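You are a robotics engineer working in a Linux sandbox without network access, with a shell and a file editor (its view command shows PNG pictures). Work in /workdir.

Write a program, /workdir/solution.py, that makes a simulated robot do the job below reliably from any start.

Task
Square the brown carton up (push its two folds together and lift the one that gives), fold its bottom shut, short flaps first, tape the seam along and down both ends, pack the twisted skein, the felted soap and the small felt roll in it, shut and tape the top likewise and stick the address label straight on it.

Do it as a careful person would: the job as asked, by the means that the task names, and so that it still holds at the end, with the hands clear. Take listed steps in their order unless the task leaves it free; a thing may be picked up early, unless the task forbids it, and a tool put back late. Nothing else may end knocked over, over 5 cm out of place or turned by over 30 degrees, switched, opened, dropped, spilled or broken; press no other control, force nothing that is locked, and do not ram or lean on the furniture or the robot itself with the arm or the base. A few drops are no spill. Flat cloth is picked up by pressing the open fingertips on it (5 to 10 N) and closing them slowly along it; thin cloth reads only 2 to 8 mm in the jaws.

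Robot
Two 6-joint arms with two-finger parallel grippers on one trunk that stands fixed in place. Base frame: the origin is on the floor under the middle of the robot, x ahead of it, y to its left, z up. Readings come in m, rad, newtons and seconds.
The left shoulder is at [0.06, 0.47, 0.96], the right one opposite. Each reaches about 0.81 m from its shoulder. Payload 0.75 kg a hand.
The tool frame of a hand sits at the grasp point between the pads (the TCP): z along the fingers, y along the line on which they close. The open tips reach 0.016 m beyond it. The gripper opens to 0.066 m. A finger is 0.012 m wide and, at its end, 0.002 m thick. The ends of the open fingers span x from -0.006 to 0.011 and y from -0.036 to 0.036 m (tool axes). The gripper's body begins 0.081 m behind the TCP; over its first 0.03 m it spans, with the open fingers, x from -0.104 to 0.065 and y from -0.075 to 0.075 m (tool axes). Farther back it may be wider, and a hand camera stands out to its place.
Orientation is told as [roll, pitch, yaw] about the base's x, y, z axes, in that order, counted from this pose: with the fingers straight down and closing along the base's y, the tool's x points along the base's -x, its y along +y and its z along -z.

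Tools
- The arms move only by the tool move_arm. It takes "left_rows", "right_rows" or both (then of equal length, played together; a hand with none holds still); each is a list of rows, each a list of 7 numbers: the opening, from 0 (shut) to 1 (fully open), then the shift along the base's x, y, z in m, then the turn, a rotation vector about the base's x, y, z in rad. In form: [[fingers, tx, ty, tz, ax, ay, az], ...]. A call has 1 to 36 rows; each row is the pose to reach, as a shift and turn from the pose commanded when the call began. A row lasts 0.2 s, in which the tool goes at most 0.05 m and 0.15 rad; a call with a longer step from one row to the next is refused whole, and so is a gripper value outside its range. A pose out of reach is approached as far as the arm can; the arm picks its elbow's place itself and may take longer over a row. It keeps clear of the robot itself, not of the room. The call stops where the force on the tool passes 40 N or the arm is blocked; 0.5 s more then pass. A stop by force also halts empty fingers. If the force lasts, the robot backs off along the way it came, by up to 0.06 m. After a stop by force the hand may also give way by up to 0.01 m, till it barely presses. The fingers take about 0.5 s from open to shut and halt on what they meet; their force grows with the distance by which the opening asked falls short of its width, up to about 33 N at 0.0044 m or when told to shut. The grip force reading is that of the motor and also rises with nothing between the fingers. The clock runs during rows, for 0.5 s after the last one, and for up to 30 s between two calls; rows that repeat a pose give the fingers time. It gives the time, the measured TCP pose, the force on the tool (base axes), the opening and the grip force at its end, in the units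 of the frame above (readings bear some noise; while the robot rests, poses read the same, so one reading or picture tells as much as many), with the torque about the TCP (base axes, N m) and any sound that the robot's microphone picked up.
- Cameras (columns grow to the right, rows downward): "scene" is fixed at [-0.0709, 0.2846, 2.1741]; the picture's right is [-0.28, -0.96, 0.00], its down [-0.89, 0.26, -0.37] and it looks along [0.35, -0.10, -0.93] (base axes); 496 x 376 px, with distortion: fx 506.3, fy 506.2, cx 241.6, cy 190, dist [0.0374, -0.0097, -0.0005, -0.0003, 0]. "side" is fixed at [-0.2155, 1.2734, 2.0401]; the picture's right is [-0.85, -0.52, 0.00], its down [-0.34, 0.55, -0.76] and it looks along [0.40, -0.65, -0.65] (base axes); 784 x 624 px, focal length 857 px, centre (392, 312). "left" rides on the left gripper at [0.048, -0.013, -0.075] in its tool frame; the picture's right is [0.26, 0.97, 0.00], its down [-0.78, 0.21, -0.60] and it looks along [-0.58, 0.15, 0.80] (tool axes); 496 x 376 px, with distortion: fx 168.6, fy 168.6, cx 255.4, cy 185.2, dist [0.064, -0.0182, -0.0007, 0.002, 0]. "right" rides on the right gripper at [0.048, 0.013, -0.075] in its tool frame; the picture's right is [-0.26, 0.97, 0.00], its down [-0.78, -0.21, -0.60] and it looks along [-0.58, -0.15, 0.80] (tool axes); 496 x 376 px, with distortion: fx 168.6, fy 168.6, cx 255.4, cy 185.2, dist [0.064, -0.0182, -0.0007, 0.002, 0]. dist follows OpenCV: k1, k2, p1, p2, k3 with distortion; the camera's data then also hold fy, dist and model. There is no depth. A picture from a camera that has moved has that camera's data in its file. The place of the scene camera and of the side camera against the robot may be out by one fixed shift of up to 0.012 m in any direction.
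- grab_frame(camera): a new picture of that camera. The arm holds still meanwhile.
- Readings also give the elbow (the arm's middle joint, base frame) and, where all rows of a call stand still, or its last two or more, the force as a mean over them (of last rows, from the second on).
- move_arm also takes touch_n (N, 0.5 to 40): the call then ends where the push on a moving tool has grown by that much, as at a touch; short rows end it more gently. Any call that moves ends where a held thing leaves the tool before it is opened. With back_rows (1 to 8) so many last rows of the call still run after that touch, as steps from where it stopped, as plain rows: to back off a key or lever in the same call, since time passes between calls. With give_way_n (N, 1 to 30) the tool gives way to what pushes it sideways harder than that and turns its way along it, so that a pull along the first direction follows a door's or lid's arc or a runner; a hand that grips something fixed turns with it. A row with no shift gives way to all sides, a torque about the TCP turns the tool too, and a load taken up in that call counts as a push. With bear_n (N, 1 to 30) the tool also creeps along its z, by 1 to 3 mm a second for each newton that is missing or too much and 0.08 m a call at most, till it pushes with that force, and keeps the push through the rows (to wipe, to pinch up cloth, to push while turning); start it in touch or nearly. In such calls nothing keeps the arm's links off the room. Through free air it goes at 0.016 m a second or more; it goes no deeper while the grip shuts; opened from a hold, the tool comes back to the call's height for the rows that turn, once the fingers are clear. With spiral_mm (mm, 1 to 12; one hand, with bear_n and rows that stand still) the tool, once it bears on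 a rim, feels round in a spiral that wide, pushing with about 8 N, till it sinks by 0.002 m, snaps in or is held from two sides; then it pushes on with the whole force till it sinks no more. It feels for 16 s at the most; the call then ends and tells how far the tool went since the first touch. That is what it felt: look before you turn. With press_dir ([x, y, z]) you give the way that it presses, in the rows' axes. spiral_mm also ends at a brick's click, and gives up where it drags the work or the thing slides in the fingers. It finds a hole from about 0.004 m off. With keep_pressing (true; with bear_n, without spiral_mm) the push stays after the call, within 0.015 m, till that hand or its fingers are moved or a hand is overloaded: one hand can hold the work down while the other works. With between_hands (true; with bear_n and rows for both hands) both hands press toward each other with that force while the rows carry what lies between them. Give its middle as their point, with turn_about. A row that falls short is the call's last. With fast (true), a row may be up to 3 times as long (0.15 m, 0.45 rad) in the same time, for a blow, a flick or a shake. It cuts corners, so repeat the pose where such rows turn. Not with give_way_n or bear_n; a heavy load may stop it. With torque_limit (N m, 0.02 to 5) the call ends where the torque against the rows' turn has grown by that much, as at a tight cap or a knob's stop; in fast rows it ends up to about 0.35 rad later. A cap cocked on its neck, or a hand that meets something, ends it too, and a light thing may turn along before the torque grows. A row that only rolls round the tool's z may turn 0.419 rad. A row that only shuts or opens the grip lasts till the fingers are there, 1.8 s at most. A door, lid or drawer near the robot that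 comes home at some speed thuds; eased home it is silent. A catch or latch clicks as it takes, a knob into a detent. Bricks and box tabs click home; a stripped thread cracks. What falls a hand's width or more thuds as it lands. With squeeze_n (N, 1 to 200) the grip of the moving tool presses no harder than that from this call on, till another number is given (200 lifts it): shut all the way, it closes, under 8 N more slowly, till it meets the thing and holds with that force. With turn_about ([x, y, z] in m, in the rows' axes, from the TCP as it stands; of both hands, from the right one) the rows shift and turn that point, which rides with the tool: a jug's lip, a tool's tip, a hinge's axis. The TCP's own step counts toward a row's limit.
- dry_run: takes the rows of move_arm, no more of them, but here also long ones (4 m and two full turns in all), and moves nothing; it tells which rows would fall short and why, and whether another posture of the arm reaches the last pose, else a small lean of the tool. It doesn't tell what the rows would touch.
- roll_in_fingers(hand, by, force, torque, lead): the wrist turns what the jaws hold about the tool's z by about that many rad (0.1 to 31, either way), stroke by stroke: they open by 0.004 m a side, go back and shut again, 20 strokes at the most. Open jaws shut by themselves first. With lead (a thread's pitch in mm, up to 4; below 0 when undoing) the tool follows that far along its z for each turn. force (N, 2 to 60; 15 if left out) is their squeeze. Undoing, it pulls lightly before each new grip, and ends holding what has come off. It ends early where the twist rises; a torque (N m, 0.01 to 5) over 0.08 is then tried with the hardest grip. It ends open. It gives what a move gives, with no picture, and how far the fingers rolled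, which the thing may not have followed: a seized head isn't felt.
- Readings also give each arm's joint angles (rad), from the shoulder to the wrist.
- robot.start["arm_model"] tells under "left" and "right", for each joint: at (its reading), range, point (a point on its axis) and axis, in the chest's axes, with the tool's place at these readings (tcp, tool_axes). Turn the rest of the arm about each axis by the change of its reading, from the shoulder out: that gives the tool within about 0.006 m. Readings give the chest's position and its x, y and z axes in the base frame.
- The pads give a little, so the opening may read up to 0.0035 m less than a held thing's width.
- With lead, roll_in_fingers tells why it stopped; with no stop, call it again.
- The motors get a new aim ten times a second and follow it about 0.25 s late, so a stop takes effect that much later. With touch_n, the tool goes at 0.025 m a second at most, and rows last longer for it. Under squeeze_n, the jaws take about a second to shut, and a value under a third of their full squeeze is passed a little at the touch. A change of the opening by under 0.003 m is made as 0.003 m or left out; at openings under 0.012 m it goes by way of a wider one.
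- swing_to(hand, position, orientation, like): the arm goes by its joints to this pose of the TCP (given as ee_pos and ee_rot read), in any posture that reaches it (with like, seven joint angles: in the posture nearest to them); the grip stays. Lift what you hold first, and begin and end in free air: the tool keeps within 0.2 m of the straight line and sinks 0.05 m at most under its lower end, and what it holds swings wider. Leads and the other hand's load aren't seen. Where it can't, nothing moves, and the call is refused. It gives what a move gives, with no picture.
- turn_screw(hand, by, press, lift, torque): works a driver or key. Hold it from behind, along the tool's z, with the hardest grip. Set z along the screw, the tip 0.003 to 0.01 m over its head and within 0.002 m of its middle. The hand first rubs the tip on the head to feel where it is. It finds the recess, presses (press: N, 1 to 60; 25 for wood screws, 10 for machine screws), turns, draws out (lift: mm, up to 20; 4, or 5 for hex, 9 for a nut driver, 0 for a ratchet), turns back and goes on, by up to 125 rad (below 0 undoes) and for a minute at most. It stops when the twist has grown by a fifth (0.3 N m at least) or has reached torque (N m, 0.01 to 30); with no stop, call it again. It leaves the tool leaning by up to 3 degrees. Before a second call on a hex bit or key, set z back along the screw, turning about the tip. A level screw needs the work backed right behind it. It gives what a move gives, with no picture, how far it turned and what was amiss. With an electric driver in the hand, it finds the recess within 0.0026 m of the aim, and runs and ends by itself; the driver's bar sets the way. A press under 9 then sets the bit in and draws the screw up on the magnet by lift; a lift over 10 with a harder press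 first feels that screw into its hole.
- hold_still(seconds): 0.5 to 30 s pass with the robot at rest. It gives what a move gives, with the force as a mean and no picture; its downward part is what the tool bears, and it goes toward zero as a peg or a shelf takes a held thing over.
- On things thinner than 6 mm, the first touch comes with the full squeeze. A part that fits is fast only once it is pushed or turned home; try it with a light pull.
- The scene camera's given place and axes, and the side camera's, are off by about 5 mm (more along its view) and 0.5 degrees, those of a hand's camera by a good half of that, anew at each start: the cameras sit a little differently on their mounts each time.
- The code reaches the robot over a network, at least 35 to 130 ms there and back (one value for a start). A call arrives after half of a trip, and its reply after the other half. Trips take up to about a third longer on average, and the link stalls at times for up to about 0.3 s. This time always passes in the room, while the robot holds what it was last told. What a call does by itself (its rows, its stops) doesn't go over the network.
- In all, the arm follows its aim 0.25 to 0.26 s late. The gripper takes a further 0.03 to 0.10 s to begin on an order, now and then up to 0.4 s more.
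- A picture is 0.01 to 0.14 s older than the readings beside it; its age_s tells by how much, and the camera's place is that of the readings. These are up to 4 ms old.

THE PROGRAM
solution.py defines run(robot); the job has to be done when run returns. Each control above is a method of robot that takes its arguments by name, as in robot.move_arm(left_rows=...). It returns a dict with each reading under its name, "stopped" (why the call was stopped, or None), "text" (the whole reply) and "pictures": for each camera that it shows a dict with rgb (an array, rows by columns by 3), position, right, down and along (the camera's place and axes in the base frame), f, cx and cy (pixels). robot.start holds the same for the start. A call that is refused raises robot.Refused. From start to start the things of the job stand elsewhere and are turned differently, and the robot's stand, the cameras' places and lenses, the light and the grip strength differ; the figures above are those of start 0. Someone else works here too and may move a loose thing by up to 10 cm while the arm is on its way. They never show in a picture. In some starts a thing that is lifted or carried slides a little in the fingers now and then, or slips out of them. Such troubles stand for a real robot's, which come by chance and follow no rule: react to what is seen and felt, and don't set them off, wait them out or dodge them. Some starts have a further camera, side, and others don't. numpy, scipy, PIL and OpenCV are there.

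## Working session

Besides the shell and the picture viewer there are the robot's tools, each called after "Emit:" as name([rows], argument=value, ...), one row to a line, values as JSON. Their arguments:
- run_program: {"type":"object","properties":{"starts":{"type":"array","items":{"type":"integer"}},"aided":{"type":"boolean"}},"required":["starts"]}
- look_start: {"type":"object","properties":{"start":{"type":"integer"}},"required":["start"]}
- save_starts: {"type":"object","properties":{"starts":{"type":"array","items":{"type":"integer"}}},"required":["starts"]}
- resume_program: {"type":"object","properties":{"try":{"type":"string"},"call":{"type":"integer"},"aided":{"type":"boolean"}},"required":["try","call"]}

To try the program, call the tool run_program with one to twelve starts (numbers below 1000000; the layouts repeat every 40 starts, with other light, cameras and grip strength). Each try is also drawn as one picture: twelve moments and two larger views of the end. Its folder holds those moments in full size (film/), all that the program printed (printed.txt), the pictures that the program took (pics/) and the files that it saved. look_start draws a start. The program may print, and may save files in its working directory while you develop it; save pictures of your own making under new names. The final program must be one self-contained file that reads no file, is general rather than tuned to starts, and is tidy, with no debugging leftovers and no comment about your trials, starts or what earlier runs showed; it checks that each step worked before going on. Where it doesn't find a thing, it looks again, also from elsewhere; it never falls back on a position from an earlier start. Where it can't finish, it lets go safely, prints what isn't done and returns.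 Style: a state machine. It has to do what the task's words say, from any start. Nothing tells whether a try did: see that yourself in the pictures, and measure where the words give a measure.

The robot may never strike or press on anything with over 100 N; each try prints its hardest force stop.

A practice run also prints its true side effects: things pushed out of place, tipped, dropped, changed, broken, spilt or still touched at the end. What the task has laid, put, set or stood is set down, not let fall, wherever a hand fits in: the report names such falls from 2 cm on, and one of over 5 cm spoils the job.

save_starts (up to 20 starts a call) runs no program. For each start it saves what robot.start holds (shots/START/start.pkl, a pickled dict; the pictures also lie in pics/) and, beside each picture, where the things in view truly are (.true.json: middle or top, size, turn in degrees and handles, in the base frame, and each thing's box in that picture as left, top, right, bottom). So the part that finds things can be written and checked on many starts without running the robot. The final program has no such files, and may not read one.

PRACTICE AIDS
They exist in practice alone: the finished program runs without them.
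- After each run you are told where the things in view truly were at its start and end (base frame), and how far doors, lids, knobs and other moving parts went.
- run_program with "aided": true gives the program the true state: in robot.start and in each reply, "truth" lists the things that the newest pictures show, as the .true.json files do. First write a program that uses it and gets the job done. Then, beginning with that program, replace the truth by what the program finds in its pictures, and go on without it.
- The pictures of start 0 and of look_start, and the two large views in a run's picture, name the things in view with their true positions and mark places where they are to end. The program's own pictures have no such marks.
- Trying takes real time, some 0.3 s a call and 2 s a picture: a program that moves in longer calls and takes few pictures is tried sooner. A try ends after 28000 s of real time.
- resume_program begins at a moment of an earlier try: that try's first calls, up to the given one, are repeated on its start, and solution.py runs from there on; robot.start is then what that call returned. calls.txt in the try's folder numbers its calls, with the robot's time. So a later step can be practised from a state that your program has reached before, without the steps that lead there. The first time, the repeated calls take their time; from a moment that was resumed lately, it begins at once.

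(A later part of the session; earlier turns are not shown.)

```bash
cd /workdir; cat dev/src/c_job.py; cat dev/src/d_run.py; cat dev/src/z_dbg.py
```

```text
# ---------------------------------------------------------------- the job

SEAM = -27.0
GUN_WEIGHT = 3.5 * Z
ITEMS = ("skein", "roll", "soap")
SIZES = {"skein": (0.15, 0.038, 0.037), "roll": (0.13, 0.037, 0.038), "soap": (0.082, 0.054, 0.032)}
# Where the left hand looks from at first (x, y, z, heading, tilt, roll); the right hand mirrors it.
SURVEY = [(0.30, 0.42, 1.02, 0, 15, 0), (0.33, 0.45, 0.98, -50, 30, 0), (0.34, 0.33, 1.0, -60, 45, 50),
          (0.33, 0.22, 0.98, -30, 20, 90), (0.28, 0.18, 1.0, -20, 35, 0), (0.32, 0.17, 0.96, -50, 40, -60),
          (0.30, 0.20, 1.0, 20, 35, -40), (0.33, 0.30, 0.97, 40, 25, 0), (0.27, 0.33, 1.03, -15, 45, 0),
          (0.2, 0.27, 1.04, -10, 20, 0)]


def apart(a, b):
    """How far two places (x, y, yaw) differ, with a turn counted 0.1 m from its middle."""
    return norm(np.subtract(a[:2], b[:2])) + 0.1 * abs(math.radians(wrap(a[2] - b[2], 180)))


def footprint(name, place):
    """The blocks that a thing fills."""
    parts = {"gun": [((0.04, 0.0085), (0.104, 0.104, 0.058)), ((-0.09, -0.018), (0.13, 0.024, 0.046)), ((0.12, -0.035), (0.07, 0.06, 0.054))],
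             "label": [((0.026, 0), (0.13, 0.12, 0.075))]}.get(name) or [((0, 0), SIZES[name])]
    return [block(level(place) + rot(Z, place[2]) @ vec(*middle, size[2] / 2), place[2], size) for middle, size in parts]


def lying(place, opening):
    """The carton that lies on a long wall at a place, with the short walls raised by an angle."""
    return Carton("lying", *(place + 0.072 * cos(opening) * heading(place[2])), opening - 90)


class Job:
    """A state machine: each state does one step, checks it and names the next state."""

    def __init__(self, robot):
        self.hands = Hands(robot)
        self.L, self.R, self.eyes = self.hands.L, self.hands.R, Eyes(self.hands)
        self.go, self.solid = self.hands.go, self.hands.solid
        self.places, self.flat, self.opening, self.carton, self.front = {}, None, 0, None, 0.2
        self.visits = collections.Counter()

    # ------------------------------------------------------------ looking

    def lookout(self, arm, target, bearing=105, rise=42, away=0.27):
        """A pose from which the hand's camera has a target clear of the fingers."""
        toward = bearing * arm.side
        return target + away * (cos(rise) * heading(toward) + sin(rise) * Z), lean(toward + 180, 78 - rise), 1, NONE

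    def note(self, name, place):
        self.places[name], self.solid[name] = place, footprint(name, place)

    def locate(self, name, arm):
        """Find a thing anew: from where the hand is, else from other sides. Tells whether it lay as it was thought to."""
        old, views = self.places[name], [self.eyes.look(arm), self.eyes.look()]
        for bearing in (None, 130, 175, 90):
            if bearing:
                self.hands.travel({arm: self.lookout(arm, level(old), -bearing, 55, 0.3)})
                views = views[-2:] + [self.eyes.look(arm), self.eyes.look()]
            place, score = spot(name, views, old, 0.25 if bearing else 0.13)
            if score > 0.45:
                self.note(name, place)
                return not bearing and apart(old, place) < 0.015
        raise Trouble(f"the {name} is not to be seen")

    def reach_for(self, arm, name, options, way_for):
        """Travel to the start of the best way to a thing and make sure that it still lies there; gives that way."""
        for _ in range(4):
            chosen = self.hands.enter(arm, options, way_for, [name])
            if self.locate(name, arm):
                break
        return way_for(*chosen)

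    def watch(self, *arms, doubt=(24, 24, 24, 24)):
        """Find the carton anew; these arms are free to go and look."""
        for bearing, span in ((105, 0.03), (135, 0.13), (80, 0.13)):
            if arms:
                self.hands.travel({arm: self.lookout(arm, self.carton.middle, bearing) for arm in arms})
            numbers, share = self.carton.fit(self.eyes.look_all(), span, doubt)
            if share > 0.64:
                self.carton.numbers = numbers
                self.solid["carton"] = self.carton.blocks()
                return
        raise Trouble("the carton does not show as it should")

    def watch_lying(self, wide=0.132):
        """Find the lying carton anew, flat or opened by some angle; tells whether it shows."""
        views = self.eyes.look_all()

        def find(place, angle, span):
            if angle < 5:
                return *find_flat(views, place, span, min(40, 8 + 230 * span)), 0
            numbers, share = lying(place, angle).fit(views, span, np.zeros(4))
            return numbers[:3] + 0.072 * sin(numbers[3]) * heading(numbers[2]), share, 90 + numbers[3]

        others = sorted((a for a in (0, 12, 26, 42, 58, 74, 88) if abs(a - self.opening) > 5), key=lambda a: abs(a - self.opening))
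        for angle, span in [(self.opening, 0.024), (self.opening, wide)] + [(a, wide) for a in others]:
            place, share, angle = find(self.flat, angle, span)
            if share > 0.6:
                place, share, angle = find(place, angle, 0.006)
            if share > 0.72:
                self.flat, self.opening, self.carton = place, angle, lying(place, angle)
                self.solid["carton"] = self.carton.blocks() if angle else []
                return True
        return False

    def lies_still(self):
        place, opening = self.flat, self.opening
        return self.watch_lying() and apart(place, self.flat) < 0.008 and abs(opening - self.opening) < 6

    def inspect_lying(self):
        """Look at the lying carton with both hands, and name the step that it is ready for."""
        middle = level(self.flat, TABLE + 0.07 * sin(self.opening)) + 0.07 * cos(self.opening) * heading(self.flat[2])
        for bearing, away, wide in ((125, 0.27, 0.132), (100, 0.33, 0.25)):
            self.hands.travel({arm: self.lookout(arm, middle, bearing, away=away) for arm in (self.L, self.R)})
            if self.watch_lying(wide):
                return "make_room" if self.opening < 14 else "flatten" if self.opening < 72 else "stand_up"
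        raise Trouble("the lying carton is not to be seen")

    def survey(self):
        """Look round with both hands, calibrate on what is seen and find the things."""
        self.solid["back"], views = [between((0.5, -1, 0), (1, 1, 1.04))], []
        for x, y, z, toward, tilt, roll in SURVEY:
            self.hands.travel({arm: (vec(x, y * arm.side, z), lean(toward * arm.side, tilt, roll * arm.side), 1)
                               for arm in (self.L, self.R)})
            views += [self.eyes.look(self.L), self.eyes.look(self.R)]
        views.append(self.eyes.look())
        self.flat, share = self.eyes.calibrate(views)
        if share < 0.55:
            return "survey"
        self.front = table_front(views)
        self.solid["back"] = [between((self.front + 0.35, -0.02, 0), (1, 0.7, 1.04)), between((self.front + 0.49, -1, 0), (1, 1, 1.1))]
        for name in PARTS:
            side = 1 if name in ITEMS else -1
            place, score = spot(name, [v for v in views if not v.arm or v.arm.side == side], (self.front + 0.2, 0.36 * side), 0.3)
            if score < 0.4:
                return "survey"
            self.note(name, place)
        return "make_room"

    # ------------------------------------------------------------ squaring the carton

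    def berth(self, yaw, wish):
        """A place for the standing carton at the table's front, as near to the y wished for as other things allow."""
        x = max(0.36, self.front + 0.03 + 0.05 * abs(cos(yaw)) + 0.025 * abs(sin(yaw)))
        rim = np.array([rot(Z, yaw) @ vec(a, b, 0.03) for a in np.linspace(-0.105, 0.105, 5) for b in (-0.07, 0, 0.07)])
        things = [b for name in ITEMS for b in self.solid.get(name, [])]

        def cost(y):
            balls = np.column_stack([rim + vec(x, y, TABLE), np.full(len(rim), 0.045)])
            return abs(y - wish) + 8 * overlap(balls, self.solid["gun"]) + 5 * overlap(balls, things)

        return vec(x, min(np.arange(-0.08, 0.12, 0.005), key=cost), yaw)

    def crowding(self, place, fingers=True):
        """How much the flat carton, and the fingers at its folds, would run into other things at this place."""
        spots = [(x, y, 0.012) for x in (-0.097, -0.04, 0.18, 0.237) for y in np.linspace(-0.113, 0.113, 7)]
        spots += [(-0.128, y, 0.022) for y in (-0.02, 0.02)] * fingers + [(0.272, y, 0.024) for y in (-0.01, 0.01)] * fingers
        balls = np.array([(*(level(place, TABLE + 0.019) + rot(Z, place[2]) @ vec(x, y, 0)), radius) for x, y, radius in spots])
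        return overlap(balls, self.solid["gun"]) + 0.5 * overlap(balls, [b for name in ITEMS for b in self.solid[name]])

    def make_room(self):
        """Slide the flat carton to where both hands get at its folds."""
        def cost(place):
            fold = level(place) + 0.26 * heading(place[2])
            return (10 * self.crowding(place) + 3 * max(0.0, abs(place[0] - x - 0.01) - 0.02) + max(0.0, abs(place[1] - 0.12) - 0.04)
                    + 4 * max(0.0, norm(fold - level(self.R.shoulder)) - 0.58) + 0.004 * max(0.0, abs(place[2] + 86) - 8)
                    + 0.3 * apart(place, self.flat) + 5 * self.crowding((place + self.flat) / 2, False))

        x, start = max(0.37, self.front + 0.07), self.flat
        goal = min((vec(x + dx, start[1] + dy, yaw) for dx in (-0.015, 0, 0.02, 0.04)
                    for dy in np.arange(-0.1, 0.061, 0.01) for yaw in range(-102, -69, 6)), key=cost)
        if cost(start) < cost(goal) + 0.07 * self.visits["make_room"]:
            return "square"

        def drag(along, toward, tilt):
            R, places = lean(toward, tilt), [start + (goal - start) * k for k in (0, 0.5, 1)]
            way = [tip_at(level(p, TABLE + 0.007) + along * heading(p[2]), rot(Z, p[2] - start[2]) @ R, 1,
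                          4 * units(level(p - start, 0)) - 6 * Z) for p in places]
            return [(way[0][0] + 0.06 * Z, R, 1, NONE)] + way + [(way[-1][0] + 0.1 * Z, way[-1][1], 1, NONE)]

        options = {arm: [(5 * abs(along - 0.07) + 0.02 * tilt, along, azimuth(level(start) + along * heading(start[2]) - arm.shoulder), tilt)
                         for along in (-0.03, 0.02, 0.07, 0.12, 0.17) for tilt in (0, 6, 12)] for arm in (self.L, self.R)}
        arm = min(options, key=lambda arm: self.hands.choose(arm, options[arm], drag)[2])
        way = drag(*self.hands.enter(arm, options[arm], drag))
        if self.lies_still():
            self.go({arm: way[1:-1]}, step=0.01)
            self.go({arm: (arm.p + 0.08 * Z, None, None, NONE)})
            self.flat = goal
        return "inspect_lying"

    def square(self):
        """Push the two folds together, lift the right one, and bend the walls well over so that they spring back square."""
        L, R, yaw = self.L, self.R, self.flat[2]
        e, shift = heading(yaw), np.clip(self.flat[1] - 0.05, 0.05, 0.12)
        left, right = level(self.flat) - 0.128 * e, level(self.flat) + 0.268 * e

        def both(up, inward=0.0, force=0.0):
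            return {L: tip_at(left + inward * e + up * Z, lean(yaw, 4), 0.6, force * e),
                    R: tip_at(right - inward * e + up * Z, lean(yaw + 180, 14), 0, -force * e)}

        def lifted(angles, effort=1.0):
            ways = {L: [], R: []}
            for angle in angles:
                slide, force = ramp(angle, 30, 90, 0, 1), effort * np.interp(angle, [0, 10, 30, 60, 90], [17, 15, 10, 7, 6])
                arc = SHORT * ((cos(angle) - 1) * e + sin(angle) * Z)
                ways[L].append(tip_at(left + slide * (shift * e + 0.008 * Z), lean(yaw, ramp(angle, 14, 85, 4, 52)), None, force * e))
                ways[R].append(tip_at(right + slide * (shift * e - 0.025 * Z) + arc, lean(yaw + 180, ramp(angle, 40, 90, 14, 0)), None, -force * e))
            return ways

        def over(angle, force):
            return tip_at(top + 0.125 * (cos(angle) * e + (sin(angle) - 1) * Z),
                          lean(yaw + 160, ramp(angle, 100, 140, 0, 25), -20), None, force * (-4 * e - 10 * Z))

        self.hands.travel({arm: (p, axes, 1) for arm, (p, axes, *_) in both(0.09).items()})
        if not self.lies_still():
            return "inspect_lying"
        self.go(both(0.015), step=0.02, free=True)
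        self.hands.settle(L, R, within=0.003)
        self.go(both(-0.006), step=0.005)
        left[2], right[2] = L.tip[2] + 0.0028, R.tip[2] + 0.003
        self.go(both(0.0), step=0.005)
        self.hands.creep(both(0.0, 0.018), 4)
        self.go(both(0.0, 0.02, 2), step=0.005)
        left, right = L.tip, R.tip
        self.go(lifted([0]), step=0.005)
        span = norm(L.tip - R.tip)
        self.go(lifted([2, 4, 6, 8, 10, 14, 18, 22, 26, 30]), step=0.006)
        if not 0.004 < span - norm(L.tip - R.tip) < 0.03:
            self.go(lifted([20, 10, 4], 0.4), step=0.01)
            self.go({arm: [(arm.p + k * 0.02 * e + 0.005 * Z, None, None, NONE), (arm.p + k * 0.04 * e + 0.09 * Z,)]
                     for arm, k in ((L, -1), (R, 1))})
            return "inspect_lying"
        self.go(lifted(range(40, 91, 10)), step=0.01)
        self.flat, self.opening, top = self.flat + shift * e, 84, R.tip - 0.004 * Z
        self.go({R: tip_at(top, R.aim[1], None, -5 * e - 10 * Z)}, step=0.005)
        self.go({L: [tip_at(L.tip + 0.05 * Z - 0.03 * e, L.aim[1], None, NONE), tip_at(left + 0.19 * Z - 0.1 * e, lean(yaw, 13))]})
        self.go({R: [over(angle, ramp(angle, 90, 120, 1, 0.3)) for angle in range(95, 151, 5)]}, step=0.01)
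        self.go({R: [over(angle, 0) for angle in range(150, 99, -10)] + [(top + 0.06 * Z,), (top + 0.1 * Z + 0.02 * e,)]}, step=0.02)
        self.solid["carton"] = lying(self.flat, self.opening).blocks()
        return "inspect_lying"

    def flatten(self):
        """Press a carton that is only ajar flat again, to begin anew."""
        e, axes = heading(self.flat[2]), lean(self.flat[2] + 180, 10)
        way = [tip_at(level(self.flat, TABLE + 0.004) + (0.05 + SHORT * cos(angle)) * e + SHORT * sin(angle) * Z, axes, 1, -5 * Z)
               for angle in np.linspace(self.opening, 0, 8)]
        self.hands.travel({self.R: (way[0][0] + 0.04 * Z, axes, 1)})
        self.go({self.R: way + [(way[-1][0] + 0.1 * Z, axes, 1, NONE)]}, step=0.015)
        self.opening = 8
        return "inspect_lying"

    # ------------------------------------------------------------ holding the carton by a flap

    def pinch_pose(self, flap, angle, along, tilt, roll, radius=0.05):
        """The pose with a flap between the fingers; they lean by tilt in its plane."""
        _, run, inward, up = self.carton.crease(flap)
        axes = np.column_stack([run, np.cross(up, run), up]) @ lean(0, tilt, roll)
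        return self.carton.on_flap(flap, angle, radius) + along * run, rot(np.cross(up, inward), angle) @ axes

    def pinch(self, arm, flap, options, onward=lambda p, R, *more: []):
        """Take hold of a flap. Options: dislike, along, tilt, roll and what more the way onward needs. Gives that way."""
< truncated lines 263-321 >
...(self.L)
        self.watch(self.L, self.R)
        return "fold_far"

    # ------------------------------------------------------------ shutting an end

    def hold(self, arm, flap, place=None):
        """Take a long flap near this hand's end, raise it upright, slide the carton to a place if need be, and press it down."""
        carton = self.carton
        after = Carton(carton.pose, *(carton.numbers[:3] if place is None else place))

        def onward(p, axes, *grasp):
            raised = [self.pinch_pose(flap, angle, *grasp) for angle in np.linspace(carton.flaps[flap], 0, 4)]
            return raised + self.swing(*raised[-1], after, [after.lift] * 3)

        grasps = [(0.055, -tilt, roll) for tilt in (0, 10, 20, 30, 42) for roll in (0, 180)]
        way, *_ = self.pinch(arm, flap, [(0.02 * abs(grasp[1] + 20), *grasp, *grasp) for grasp in grasps], onward)
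        self.go({arm: [(*pose, None, -2 * Z) for pose in way[:4]]}, step=0.012)
        carton.flaps[flap] = 0
        if apart(after.numbers, carton.numbers) > 0.025:
            self.carry(arm, place)
        self.go({arm: (None, None, None, -4 * Z)})
        self.watch(self.hands.other(arm))

    def fold_far(self):
        """Crease the far flap so that it stays down; with the right wall held, the push also brings the walls square."""
        L, R = self.L, self.R
        self.hold(L, RIGHT, self.berth(-80, 0.02))
        carton = self.carton
        seam, left = heading(carton.yaw), heading(carton.yaw + 90)
        corner = level(carton.crease(RIGHT)[0], carton.crease(FAR)[0][2]) + 0.107 * seam
        outside = np.dot(carton.on_flap(FAR, min(0.0, carton.flaps[FAR]), 0.05) - corner, seam) + 0.035
        lever = np.clip(-0.0065 * carton.numbers[3], 0.05, 0.1)

        def fold(tilt):
            path = ((-outside - 0.01, lever, 0.11), (-outside, lever, 0.05), (0, lever, 0.05), (0.024, lever, 0.044),
                    (0.042, lever, 0.026), (0.046, lever, 0), (0.046, lever, -0.006), (0.042, 0.1, -0.008), (0.042, 0.1, -0.028))
            return [tip_at(corner + (0.036 - inside) * seam + across * left + z * Z, lean(carton.yaw + 90, tilt), 1)
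                    for inside, across, z in path]

        way = fold(*self.hands.enter(R, [(0.02 * tilt, tilt) for tilt in (6, 12, 18, 26)], fold, ["carton"]))
        self.go({R: way[1]}, free=True)
        self.go({R: way[2:]}, step=0.01)
        self.go({R: [(R.aim[0] + 0.002 * seam, None, grip) for grip in (0.8, 0.6, 0.4, 0.2)]})
        self.hands.jaws([R], 0)
        self.hands.jaws([R], 1)
        self.go({R: (R.aim[0] + 0.13 * Z - 0.02 * left,)}, step=0.02)
        carton.numbers[:4], carton.flaps[FAR] = (*(corner - 0.107 * seam + 0.072 * left)[:2], carton.yaw, 0), 92
        self.let_go(L)
        self.watch(L, R, doubt=(48, 24, 24, 24))
        return "fold_near" if carton.flaps[FAR] > 80 else "fold_far"

    def fold_near(self):
        """The left hand folds the near flap with one finger, and keeps it down as it takes hold of the left wall."""
        L, R = self.L, self.R
        self.hold(R, LEFT)
        carton = self.carton
        seam, left, axes = heading(carton.yaw), heading(carton.yaw + 90), lean(carton.yaw, 35)
        angles = np.linspace(min(0.0, carton.flaps[NEAR]), 100, 9)
        way = [tip_at(carton.on_flap(NEAR, angle, ramp(angle, 50, 100, 0.05, 0.042), 0.003) + 0.064 * left, axes, 1,
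                      3 * (cos(angle) * seam - sin(angle) * Z)) for angle in angles]
        self.hands.travel({L: (way[0][0] + 0.04 * Z - 0.05 * seam, axes, 1)})
        self.go({L: (way[0][0] - 0.03 * seam,)}, free=True)
        self.go({L: way + [(way[-1][0] + 0.008 * left, None, 0.7, -4 * Z)],
                 R: [(None, None, None, -2 * cos(angle) * seam - 4 * Z) for angle in (*angles, 90)]}, step=0.01)
        self.hands.jaws([L], 0)
        L.holds, carton.flaps[NEAR] = "carton", 105
        self.let_go(R)
        self.watch(R, doubt=(24, 24, 108, 24))
        return "fold_long"

    def fold_long(self):
        """Fold the right long flap over the short ones, then the left one, and hold both down with the left hand."""
        L, R = self.L, self.R
        self.carry(L, self.berth(SEAM, 0.015))
        self.go({L: (None, None, None, -4 * Z)})
        self.watch(R)
        carton = self.carton
        inward = carton.crease(RIGHT)[2]

        angles = np.linspace(min(0.0, carton.flaps[RIGHT]), 90, 10)

        def push(tilt, roll):
            axes = lean(azimuth(inward), tilt, roll)
            shift = -0.025 * heading(carton.yaw) - 0.034 * axes[:, 1] * np.sign(axes[2, 1])
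            arc = [tip_at(carton.on_flap(RIGHT, angle, ramp(angle, 45, 90, 0.056, 0.045), 0.004) + shift, axes, 1,
                          5 * cos(angle) * inward - np.interp(angle, [0, 45, 90], [0, 4, 12]) * Z) for angle in angles]
            return [(arc[0][0] - 0.05 * inward + 0.02 * Z, axes, 1), (arc[0][0] - 0.03 * inward, axes)] + arc

        way = push(*self.hands.enter(R, [(0.0, 45, roll) for roll in (90, -90)], push))
        self.go({R: way[1]}, free=True)
        self.go({R: way[2:], L: [(None, None, None, -4 * cos(angle) * inward - 6 * Z) for angle in angles]}, step=0.012)
        self.go({L: [(None, None, 0.15, NONE)] * 2 + [(L.aim[0] + 0.025 * Z,)]}, step=0.01)
        self.hands.jaws([L], 1)
        inward, axes = carton.crease(LEFT)[2], lean(carton.yaw, 35)

        def straddle(angle):
            grip = ramp(angle, 30, 90, 1, 0.6)
            point = carton.on_flap(LEFT, angle, ramp(angle, 0, 90, 0.055, 0.048), 0.0025) - 0.065 * heading(carton.yaw)
            return tip_at(point + 0.033 * grip * inward, axes, grip,
                          ramp(angle, 0, 20, 0, 6) * cos(angle) * inward - np.interp(angle, [0, 60, 90], [0, 6, 16]) * Z)

        self.go({L: (L.aim[0] + 0.035 * Z, axes)}, step=0.02)
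        self.go({L: [straddle(angle) for angle in (0, 10, 20, 30, 45, 55, 65, 75, 85, 90)]}, step=0.01)
        self.go({R: [(R.p + 0.03 * Z, None, None, NONE), (R.p + 0.08 * Z + 0.06 * inward,)]})
        carton.flaps[:] = 90
        self.watch(R)
        return "take_gun"

    # ------------------------------------------------------------ taping

    def take_gun(self):
        """Take the tape gun by its handle. It sags in the fingers till the handle rests on the hand."""
        R = self.R

        def grasp():
            place = self.places["gun"]
            p, axes = level(place, TABLE + 0.029) + rot(Z, place[2]) @ HANDLE, lean(place[2], 35, 180)
            return [(p + 0.13 * Z, axes, 1, NONE), (p + 0.04 * Z, axes), (p, axes)]

        way = self.reach_for(R, "gun", [(0.0,)], grasp)
        self.go({R: way[1]}, free=True)
        self.go({R: way[2]}, step=0.012)
        self.hands.jaws([R], 0)
        if not 0.018 < R.width < 0.026:
            self.let_go(R)
            return "take_gun"
        self.gun_home, R.holds = self.places["gun"], "gun"
        del self.solid["gun"]
        self.go({R: (*way[0][:2], None, GUN_WEIGHT)}, step=0.015)
        return "tape"


def run(robot):
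    job, state = Job(robot), "survey"
    while state != "done":
        state = getattr(job, state)()


# ---------------------------------------------------------------- development aids
import pickle, time, os, glob, traceback, json
np.set_printoptions(precision=3, suppress=True, linewidth=200)
CFG = json.load(open("/workdir/tmp/cfg.json"))
LOG = open("log.txt", "w")
def log(*a):
    print(*a, file=LOG, flush=True)
def say(*a):
    print(*a); log(*a)
class Spy:
    Refused = Exception
    def __init__(self, robot):
        self.robot, self.start, self.n, self.truth, self.last, self.Refused = robot, robot.start, 0, {}, robot.start, robot.Refused
    def move_arm(self, **k):
        self.n += 1; self.last = self.robot.move_arm(**k); r = self.last["stopped"]
        if r: (log if "as much as was asked" in r else say)(f"  STOP {self.n}", r[8:90])
        return self.last
    def grab_frame(self, **k):
        self.n += 1; r = self.robot.grab_frame(**k)
        self.truth.update({t["name"]: {**t, "n": self.n} for t in r.get("truth", [])}); return r
    def __getstate__(self):
        return {k: v for k, v in self.__dict__.items() if k in ("n", "truth")}
    def fresh(self, age=3):
        return {k: t for k, t in self.truth.items() if t["n"] > self.n - age}
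_row = Arm.row
def row(self, p, R, gain):
    miss = self.ik(p, R)[1]
    if miss > 0.002:
        self.missed = max(getattr(self, "missed", 0), miss)
    return _row(self, p, R, gain)
Arm.row = row
_go = Hands.go
SHORTS = {"left bottom flap": "lb", "right bottom flap": "rb", "front bottom flap": "fb", "back bottom flap": "bb", "left top flap": "lt", "right top flap": "rt", "front top flap": "ft", "back top flap": "bt", "left wall": "W", "right wall": "W", "back wall": "Wb"}
def peek(hands, cams=None):
    spy = hands.robot; cams = cams or CFG.get("cams", ["scene"]); n0 = spy.n
    for c in cams: spy.grab_frame(camera=c)
    T = spy.fresh(len(cams)); c = T.get("brown carton"); spy.n = n0
    for t in T.values(): t["n"] = n0 - 10
    A = {SHORTS[k[13:]]: round(t["now"]) for k, t in T.items() if k[13:] in SHORTS}
    out = " ".join(f"{k}{v}" for k, v in sorted(A.items()) if v) + (f" c {c['centre']} {c['yaw']:.0f} t{c.get('tilt')}" if c else "")
    for name in CFG.get("things", []):
        t = T.get(NAMES[name]); out += f" {name} {t['centre']} {t['yaw']:.0f} t{t.get('tilt')}" if t else ""
    log("      ", out); return T
def go(self, ways, *a, **k):
    import sys
    f = sys._getframe(1); where = f"{f.f_code.co_name}:{f.f_lineno}"
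    if f.f_code.co_name in CFG.get("peek", []):
        ways = {x: [w] if isinstance(w, tuple) else list(w) for x, w in ways.items()}; n = max(map(len, ways.values())); m = CFG.get("every", 1)
        for i in range(0, n, m):
            go1(self, {x: w[min(i, len(w) - 1):i + m] for x, w in ways.items()}, where, *a, **{**k, "free": k.get("free") and i + m >= n}); peek(self)
    else:
        go1(self, ways, where, *a, **k)
def go1(self, ways, where, *a, **k):
    n = len(self.heard)
    r = None
    try:
        _go(self, ways, *a, **k)
    except Stopped as ex:
        r = ex
    log(f" [{self.robot.n} {self.robot.last['time_s']:.0f}s {where}]", *(f"{x.name[0]} {x.tip} e{((x.p - x.aim[0]) * 1000).round().astype(int)} r{np.degrees(norm(rotvec(x.R @ x.aim[1].T))):.0f} F{x.force.round().astype(int)} w{x.width}" for x in ways))
    for x in ways:
        if getattr(x, "missed", 0):
            (say if x.missed > 0.008 else log)(f"  REACH {where} {x.name} short {x.missed:.3f} to {x.aim[0]} q {x.aim_q.round(2)}"); x.missed = 0.0
    if self.heard[n:]:
        log("  ", " | ".join(self.heard[n:])[:200])
    if r:
        log("  ^ raised in", where); raise r
Hands.go = go
_choose = Hands.choose
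def choose(self, arm, *a, **k):
    r = _choose(self, arm, *a, **k); (say if r[2] > 2.5 else log)(f"  choose {arm.name}", [round(float(v), 3) for v in r[0]], r[1].round(1), f"{r[2]:.2f}"); return r
Hands.choose = choose
SPY = [None]
def dump(tag, views, *more):
    pickle.dump(([(v.rgb, v.camera, v.position, v.axes, v.K, v.dist, v.gain) for v in views], SPY[0].fresh(len(views)), *more), open(f"{tag}{SPY[0].n:03d}.pkl", "wb"))
def carton_error(c, numbers, T):
    k = Carton(c.pose, 0, 0, 0); k.numbers = numbers; out = []
    for f in range(4):
        m = k.crease(f)[0]
        t = min((t for n, t in T.items() if n.endswith("flap")), key=lambda t: norm(m - t["pivot"]), default=None)
        out.append("?" if not t or norm(m - t["pivot"]) > 0.045 else f"{'{:.0f},{:.0f},{:.0f}'.format(*((m - t['pivot']) * 1000))}@{numbers[4 + f]:.0f}/{t['now']:.0f}")
    return " ".join(out)
_fit = Carton.fit
def fit(self, views, span, doubt):
    t0 = time.process_time(); numbers, share = _fit(self, views, span, doubt)
    dump("fit", views, self.pose, self.numbers.copy(), span, doubt, numbers)
    (say if (CFG.get("fits") or share < 0.66) and self.pose != "lying" else log)(f"  fit {SPY[0].n} {self.pose} {numbers[0]:.3f} {numbers[1]:.3f} {numbers[2]:.0f} sh{numbers[3]:.0f} q{share:.2f}", carton_error(self, numbers, SPY[0].fresh()), f"{time.process_time() - t0:.0f}s")
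    return numbers, share
Carton.fit = fit
_find_flat = find_flat
def find_flat(views, *a):
    p, share = _find_flat(views, *a); t = SPY[0].fresh(len(views)).get("brown carton")
    log("  flat", p, f"{share:.2f}", t and (t["centre"], t["yaw"])); return p, share
NAMES = dict(skein='twisted skein', roll='small felt roll', soap='felted soap', gun='teal tape gun', label='address label')
_spot = spot
def spot(name, views, *a, **k):
    p, score = _spot(name, views, *a, **k); t = SPY[0].fresh(len(views) * 2).get(NAMES[name])
    if len(views) < 5: dump("spot", views, name, a, p)
    log("  spot", name, p, f"{score:.2f}", t and f"err {((p[:2] - t['centre'][:2]) * 1000).round()} {wrap(p[2] - t['yaw'] - 90 * (name == 'label'), 180):.0f}"); return p, score
def key(r):
    return np.r_[r["left_ee_pos"], r["right_ee_pos"], r["left_ee_rot"], r["right_ee_rot"], r["time_s"] * 0.002]
def run(robot):
    spy = SPY[0] = Spy(robot); job, state = Job(spy), "survey"
    if robot.start["time_s"] > 1:
        f = min(sorted(glob.glob("/workdir/runs/*/state*.key"), reverse=True), key=lambda f: round(norm(np.loadtxt(f) - key(robot.start)), 3))
        state, old = unpack(open(f[:-3] + "pkl", "rb").read()); print("resumed", f[14:], state, f"{norm(np.loadtxt(f) - key(robot.start)):.3f}")
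        state = CFG.get("as", {}).get(state, state)
        spy.n, spy.truth = old.hands.robot.n, old.hands.robot.truth; old.hands.robot = spy
        for x in (old.L, old.R): x.__dict__.setdefault("holds", None)
        old.go = old.hands.go; job.__dict__.update(old.__dict__)
    trail, seen = [], {}
    try:
        while state != "done" and hasattr(job, state):
            open(f"state{spy.n:03d}.pkl", "wb").write(pack((state, job))); np.savetxt(f"state{spy.n:03d}.key", key(spy.last))
            log("==", state, spy.n); trail.append(f"{state}@{spy.n}"); seen[state] = seen.get(state, 0) + 1
            if seen[state] > CFG.get('max', 5) or state == CFG.get("stop") and seen[state] >= CFG.get("nth", 1) and len(trail) > 1:
                break
            job.visits[state] += 1
            state = getattr(job, state)()
    except Exception:
        say("".join(traceback.format_exc().splitlines(True)[-4:]))
    print(" ".join(trail), "->", state)
import io
CLASSES = dict(Job=Job, Hands=Hands, Arm=Arm, Eyes=Eyes, Carton=Carton, Spy=Spy)
def pack(x):
    class P(pickle.Pickler):
        def persistent_id(self, o):
            return o.__name__ if isinstance(o, type) and o in CLASSES.values() else None
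    go_, x[1].go = x[1].go, None
    b = io.BytesIO(); P(b).dump(x); x[1].go = go_; return b.getvalue()
def unpack(b):
    class U(pickle.Unpickler):
        def persistent_load(self, i):
            return CLASSES[i]
    return U(io.BytesIO(b)).load()
```

```bash
cd /workdir; sed -n 258,325p dev/src/c_job.py; echo ------; cat dev/src/x2.py; echo ------; cat dev/gunlib.py; echo -----; cat dev/e30.py; echo ----; cat dev/off.py
```

```text
        axes = np.column_stack([run, np.cross(up, run), up]) @ lean(0, tilt, roll)
        return self.carton.on_flap(flap, angle, radius) + along * run, rot(np.cross(up, inward), angle) @ axes

    def pinch(self, arm, flap, options, onward=lambda p, R, *more: []):
        """Take hold of a flap. Options: dislike, along, tilt, roll and what more the way onward needs. Gives that way."""
        def way(along, tilt, roll, *more):
            p, R = self.pinch_pose(flap, self.carton.flaps[flap], along, tilt, roll)
            off = self.pinch_pose(flap, self.carton.flaps[flap], along, tilt, roll, 0.11)[0]
            poses = [(off - 0.02 * R[:, 2], R, 1, NONE), (p, R)] + onward(p, R, *more)
            return poses + [self.withdrawn(*poses[-1])]

        for _ in range(3):
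            chosen = self.hands.enter(arm, options, way)
            poses = way(*chosen)
            self.go({arm: poses[1]}, step=0.015)
            self.hands.jaws([arm], 0)
            if 0.001 < arm.width < 0.009:
                arm.holds = "carton"
                return poses[2:-1], *chosen[3:]
            self.let_go(arm)
            self.watch(arm, doubt=(48,) * 4)
        raise Trouble("a flap does not let itself be taken")

    @staticmethod
    def withdrawn(p, R):
        return p - 0.035 * R[:, 2] + 0.025 * Z, R

    def let_go(self, *arms):
        self.hands.jaws(arms, 1, NONE)
        self.go({arm: self.withdrawn(*arm.aim) for arm in arms})

    def swing(self, p, R, after, heights):
        """The way of a hand that holds the carton while this turns into another pose; heights are those of its middle."""
        start, axis = self.carton, rotvec(after.attitude @ self.carton.attitude.T)
        way = []
        for k, height in zip(np.linspace(0, 1, len(heights)), heights):
            Q = rot(Z, start.yaw + k * (after.yaw - start.yaw)) @ turn(k * axis) @ rot(Z, -start.yaw)
            way.append((level(start.middle + k * (after.middle - start.middle), TABLE + height) + Q @ (p - start.middle), Q @ R))
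        return way

    def set_down(self, arm, way, after):
        self.go({arm: way[:-1]}, step=0.025)
        self.go({arm: (*way[-1], None, -2 * Z)}, step=0.01)
        self.carton, self.solid["carton"] = after, after.blocks()

    def carry(self, arm, place):
        """Slide the carton, which this hand holds, to a place."""
        after = Carton(self.carton.pose, *place)
        after.numbers[3:] = self.carton.numbers[3:]
        lift = self.carton.lift
        self.set_down(arm, self.swing(*arm.aim, after, (lift + 0.004, lift + 0.01, lift + 0.01, lift + 0.01, lift + 0.008, lift)), after)

    def stand_up(self):
        """Take a short bottom flap and stand the carton on its other end."""
        goals = {yaw: Carton("bottom up", *self.berth(yaw, 0.03), self.carton.numbers[3]) for yaw in (-85, -70, -55)}

        def onward(p, R, yaw):
            return self.swing(p, R, goals[yaw], (0.074, 0.13, 0.17, 0.18, 0.185, 0.175, 0.16, 0.1215))

        options = [(0.01 * abs(tilt - 45) + 0.01 * abs(yaw + 85) + 5 * abs(along + 0.015), along, tilt, roll, yaw)
                   for along in (-0.015, -0.04) for tilt in (30, 45, 55) for roll in (0, 180) for yaw in goals]
        way, yaw = self.pinch(self.L, NEAR, options, onward)
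        self.set_down(self.L, way, goals[yaw])
        self.let_go(self.L)
        self.watch(self.L, self.R)
        return "fold_far"

    # ------------------------------------------------------------ shutting an end
------
def make_room(self):
    return "take_gun"
def tape(self):
    R, spy = self.R, SPY[0]; out = []
    def snap():
        v = self.eyes.look(R); t = spy.fresh(1).get("teal tape gun")
        if not t: self.eyes.look(); t = spy.fresh(1).get("teal tape gun")
        out.append((v.rgb, v.position, v.axes, v.K, v.dist, v.gain, R.p, R.R, t))
    snap()
    Rg = lean(0, 52, 180).T
    for point, psi in (((0.5, -0.04, 0.86), -90), ((0.4, 0.0, 0.93), -115), ((0.28, 0.06, 0.87), -150)):
        s = heading(153); u = cos(psi) * s + sin(psi) * Z; w = np.cross(Z, s)
        A = np.column_stack([u, np.cross(w, u), w]) @ Rg.T
        self.hands.travel({R: (vec(*point) - A @ Rg @ (ROLLER - HANDLE), A)}); snap()
    pickle.dump(out, open("gun.pkl", "wb"))
    return "done"
Job.make_room, Job.tape = make_room, tape
------
ROLLER = vec(0.1415, -0.0505, 0)
HANDLE = vec(-0.093, -0.018, 0)
def align(a, b):
    c = np.cross(unit(a), unit(b))
    return turn(c / max(norm(c), 1e-9) * math.atan2(norm(c), unit(a) @ unit(b)))
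class Held:
    def __init__(self, b, g, yaw):
        self.b = b; G = rot(Z, yaw)
        self.R = b.R.R.T @ G; self.p = b.R.R.T @ (g + G @ ROLLER - b.R.p)
    def now(self):
        a = self.b.R
        return a.p + a.R @ self.p, a.R @ self.R
    def fix(self, apply=True, tag=""):
        self.b.look("side"); t = self.b.truth.get("teal tape gun")
        if not t:
            self.b.look("left"); t = self.b.truth.get("teal tape gun")
        a = self.b.R; r, G = self.now()
        c, h = np.array(t["centre"]), np.array(t["handles"][0])
        G2 = align(G @ HANDLE, h - c) @ G; r2 = c + G2 @ ROLLER
        box = ""
        if "brown carton" in self.b.truth:
            cc, ya, _ = frame(self.b, False); s = heading(ya); fl = [round(v["now"]) for k, v in sorted(self.b.truth.items()) if k.endswith(("back bottom flap", "front bottom flap"))]
            box = f"s,n,z {(1000 * vec((r2 - cc) @ s, (r2 - cc) @ heading(ya + 90), r2[2] - 0.9145)).round(0)} psi {wrap(math.degrees(math.atan2(G2[2, 0], G2[:, 0] @ s)) + 180) - 180:.0f} box {cc[:2].round(3)} {ya} {fl}"
        print(f"   {tag} {box} off {(G.T @ (r2 - r) * 1000).round(0)} F {a.force.round(0)}")
        if apply:
            self.R, self.p = a.R.T @ G2, a.R.T @ (r2 - a.p)
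    def at(self, point, s, psi):
        u = math.cos(math.radians(psi)) * s + math.sin(math.radians(psi)) * Z; w = np.cross(Z, s)
        R = np.column_stack([u, np.cross(w, u), w]) @ self.R.T
        return point - R @ self.p, R
def take_gun(b, du=-0.05, tilt=35, dz=0.0, roll=180):
    t = b.gun() or b.gun("scene") or b.gun("right") or dict(centre=[0.481, -0.309, 0.769], yaw=-6); g = np.array(t["centre"]); yaw = t["yaw"]
    u, v = heading(yaw), heading(yaw + 90)
    p = g + du * u - 0.018 * v + dz * Z; R = lean(yaw, tilt, roll)
    b.travel(R=(p + 0.12 * Z, R, 1)); b.joints()
    b.go(R=(p + 0.04 * Z, R, 1), free="R")
    b.go(R=(p, R), step=0.015)
    b.go(R=[(None, None, 0)] * 4)
    h = Held(b, g, yaw)
    b.go(R=(p + 0.12 * Z, R, None, 3.5 * Z), step=0.02); h.fix(tag="lifted")
    return h
def nominal(b, tilt=35, du=-0.05, roll=180):
    h = Held(b, vec(0, 0, 0), 0); Rg = lean(0, tilt, roll)
    h.R, h.p = Rg.T, Rg.T @ (ROLLER - vec(du, -0.018, 0))
    return h
def tape(b):
    return {k: v for k, v in b.truth.items() if "tape" in k and "gun" not in k}
def put_gun(b, h, g, yaw):
    G = rot(Z, yaw); R = G @ h.R.T; p = g + G @ ROLLER - R @ h.p
    b.travel(R=(p + 0.15 * Z, R, 0, 3.5 * Z)); b.joints(); h.fix(True, "over home")
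    R = G @ h.R.T; p = g + G @ ROLLER - R @ h.p
    R = lean(yaw, 35, 180); p = g + G @ vec(-0.05, -0.018, 0) + (p - g - G @ vec(-0.05, -0.018, 0)) * vec(1, 1, 0)
    b.go(R=(p + 0.07 * Z, R), free="R"); b.go(R=(p + 0.004 * Z, R, None, 0 * Z), step=0.008); b.show("gun down", "R"); b.gun()
    b.go(R=[(None, None, 1)] * 3); b.go(R=(p + 0.12 * Z, R), free="R"); b.gun()
-----
def run(robot):
    b = Hands(robot); b.L.grip = 1; b.R.grip = 0
    c, ya, yb = frame(b)
    s = heading(ya); n = heading(ya + 90); top = c + 0.1745 * Z
    h = nominal(b, 52); h.fix()
    edge = top + 0.107 * s
    b.R.push = 3.5 * Z - 5 * s
    b.R.cmd = b.R.command(b.R.p, b.R.R, b.R.q, b.R.drag)
    at = edge + 0.013 * s - 0.06 * Z
    b.go(R=h.at(at - 0.015 * Z, s, -157), step=0.006); h.fix(False, f"lower {tang(b.R, s):.1f}")
    for psi in (-150, -143, -136, -128):
        b.go(R=h.at(at + (0.004 if psi > -140 else 0) * s, s, psi), step=0.006); h.fix(False, f"{psi} {tang(b.R, s):.1f}")
    for d in (0.01, 0.03):
        b.go(R=(*h.at(at + d * s, s, -128), None, 3.5 * Z), step=0.01); h.fix(False, f"away {d} {tang(b.R, s):.1f}")
    b.go(R=h.at(at + 0.04 * s + 0.12 * Z, s, -120), free="R"); h.fix(False, "up")
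    b.go(R=h.at(at + 0.02 * s + 0.14 * Z + 0.2 * n, s, -100), free="R")
    b.go(L=(b.L.p + 0.06 * Z, None, None, 0 * Z), step=0.01, free="L"); b.tr()
    b.travel(L=(top + 0.16 * s + 0.05 * Z, lean(ya + 180, 30), 1)); b.look("left"); b.look("scene")
    b.travel(L=(top - 0.19 * s + 0.06 * Z - 0.04 * n, lean(ya + 160, 45, 180), 1)); b.look("left"); b.joints(); b.tr()
    b.dump()
----
import sys, pickle, time, glob
sys.path.insert(0, '/workdir/dev')
exec(open('/workdir/dev/src/a_base.py').read()); exec(open('/workdir/dev/src/b_eyes.py').read())
import lay
from PIL import Image
np.set_printoptions(precision=1, suppress=True, linewidth=200)
class Fake:
    def __init__(self, start): self.start = start
def survey(s):
    start, log = pickle.load(open(f'/workdir/runs/060_start{s}/survey.pkl', 'rb'))
    h = Hands(Fake(start)); e = Eyes(h); views = []
    for cam, r in log:
        a = {'left': h.L, 'right': h.R}.get(cam)
        if a:
            a.read(start); p0, R0, _ = a.raw; c0 = start['pictures'][cam]; c = r['pictures'][cam]
            A = lambda c: np.column_stack([c[k] for k in ("right", "down", "along")])
            R = Rotation.from_matrix(A(c) @ A(c0).T @ R0).as_matrix(); p = c['position'] - R @ R0.T @ (c0['position'] - p0)
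            a.raw = p, R, max(a.postures(p, R)[0], key=lambda q: q[4])
        views.append(View(r['pictures'][cam], cam, {'left': h.L, 'right': h.R}.get(cam)))
    truth = {t['name']: t for _, r in log for t in r['truth']}
    return h, e, views, {**lay.things(s), **truth}
def calibrated(s):
    h, e, views, T = survey(s)
    h.L.offset, h.L.shift, h.R.offset, h.R.shift, e.mounts = pickle.load(open(f'/workdir/tmp/cal{s}.pkl', 'rb'))
    for v in views: v.place(e.mounts[v.camera])
    e.balance(views, (*T['brown carton']['centre'][:2], T['brown carton']['yaw']))
    return h, e, views, T
```

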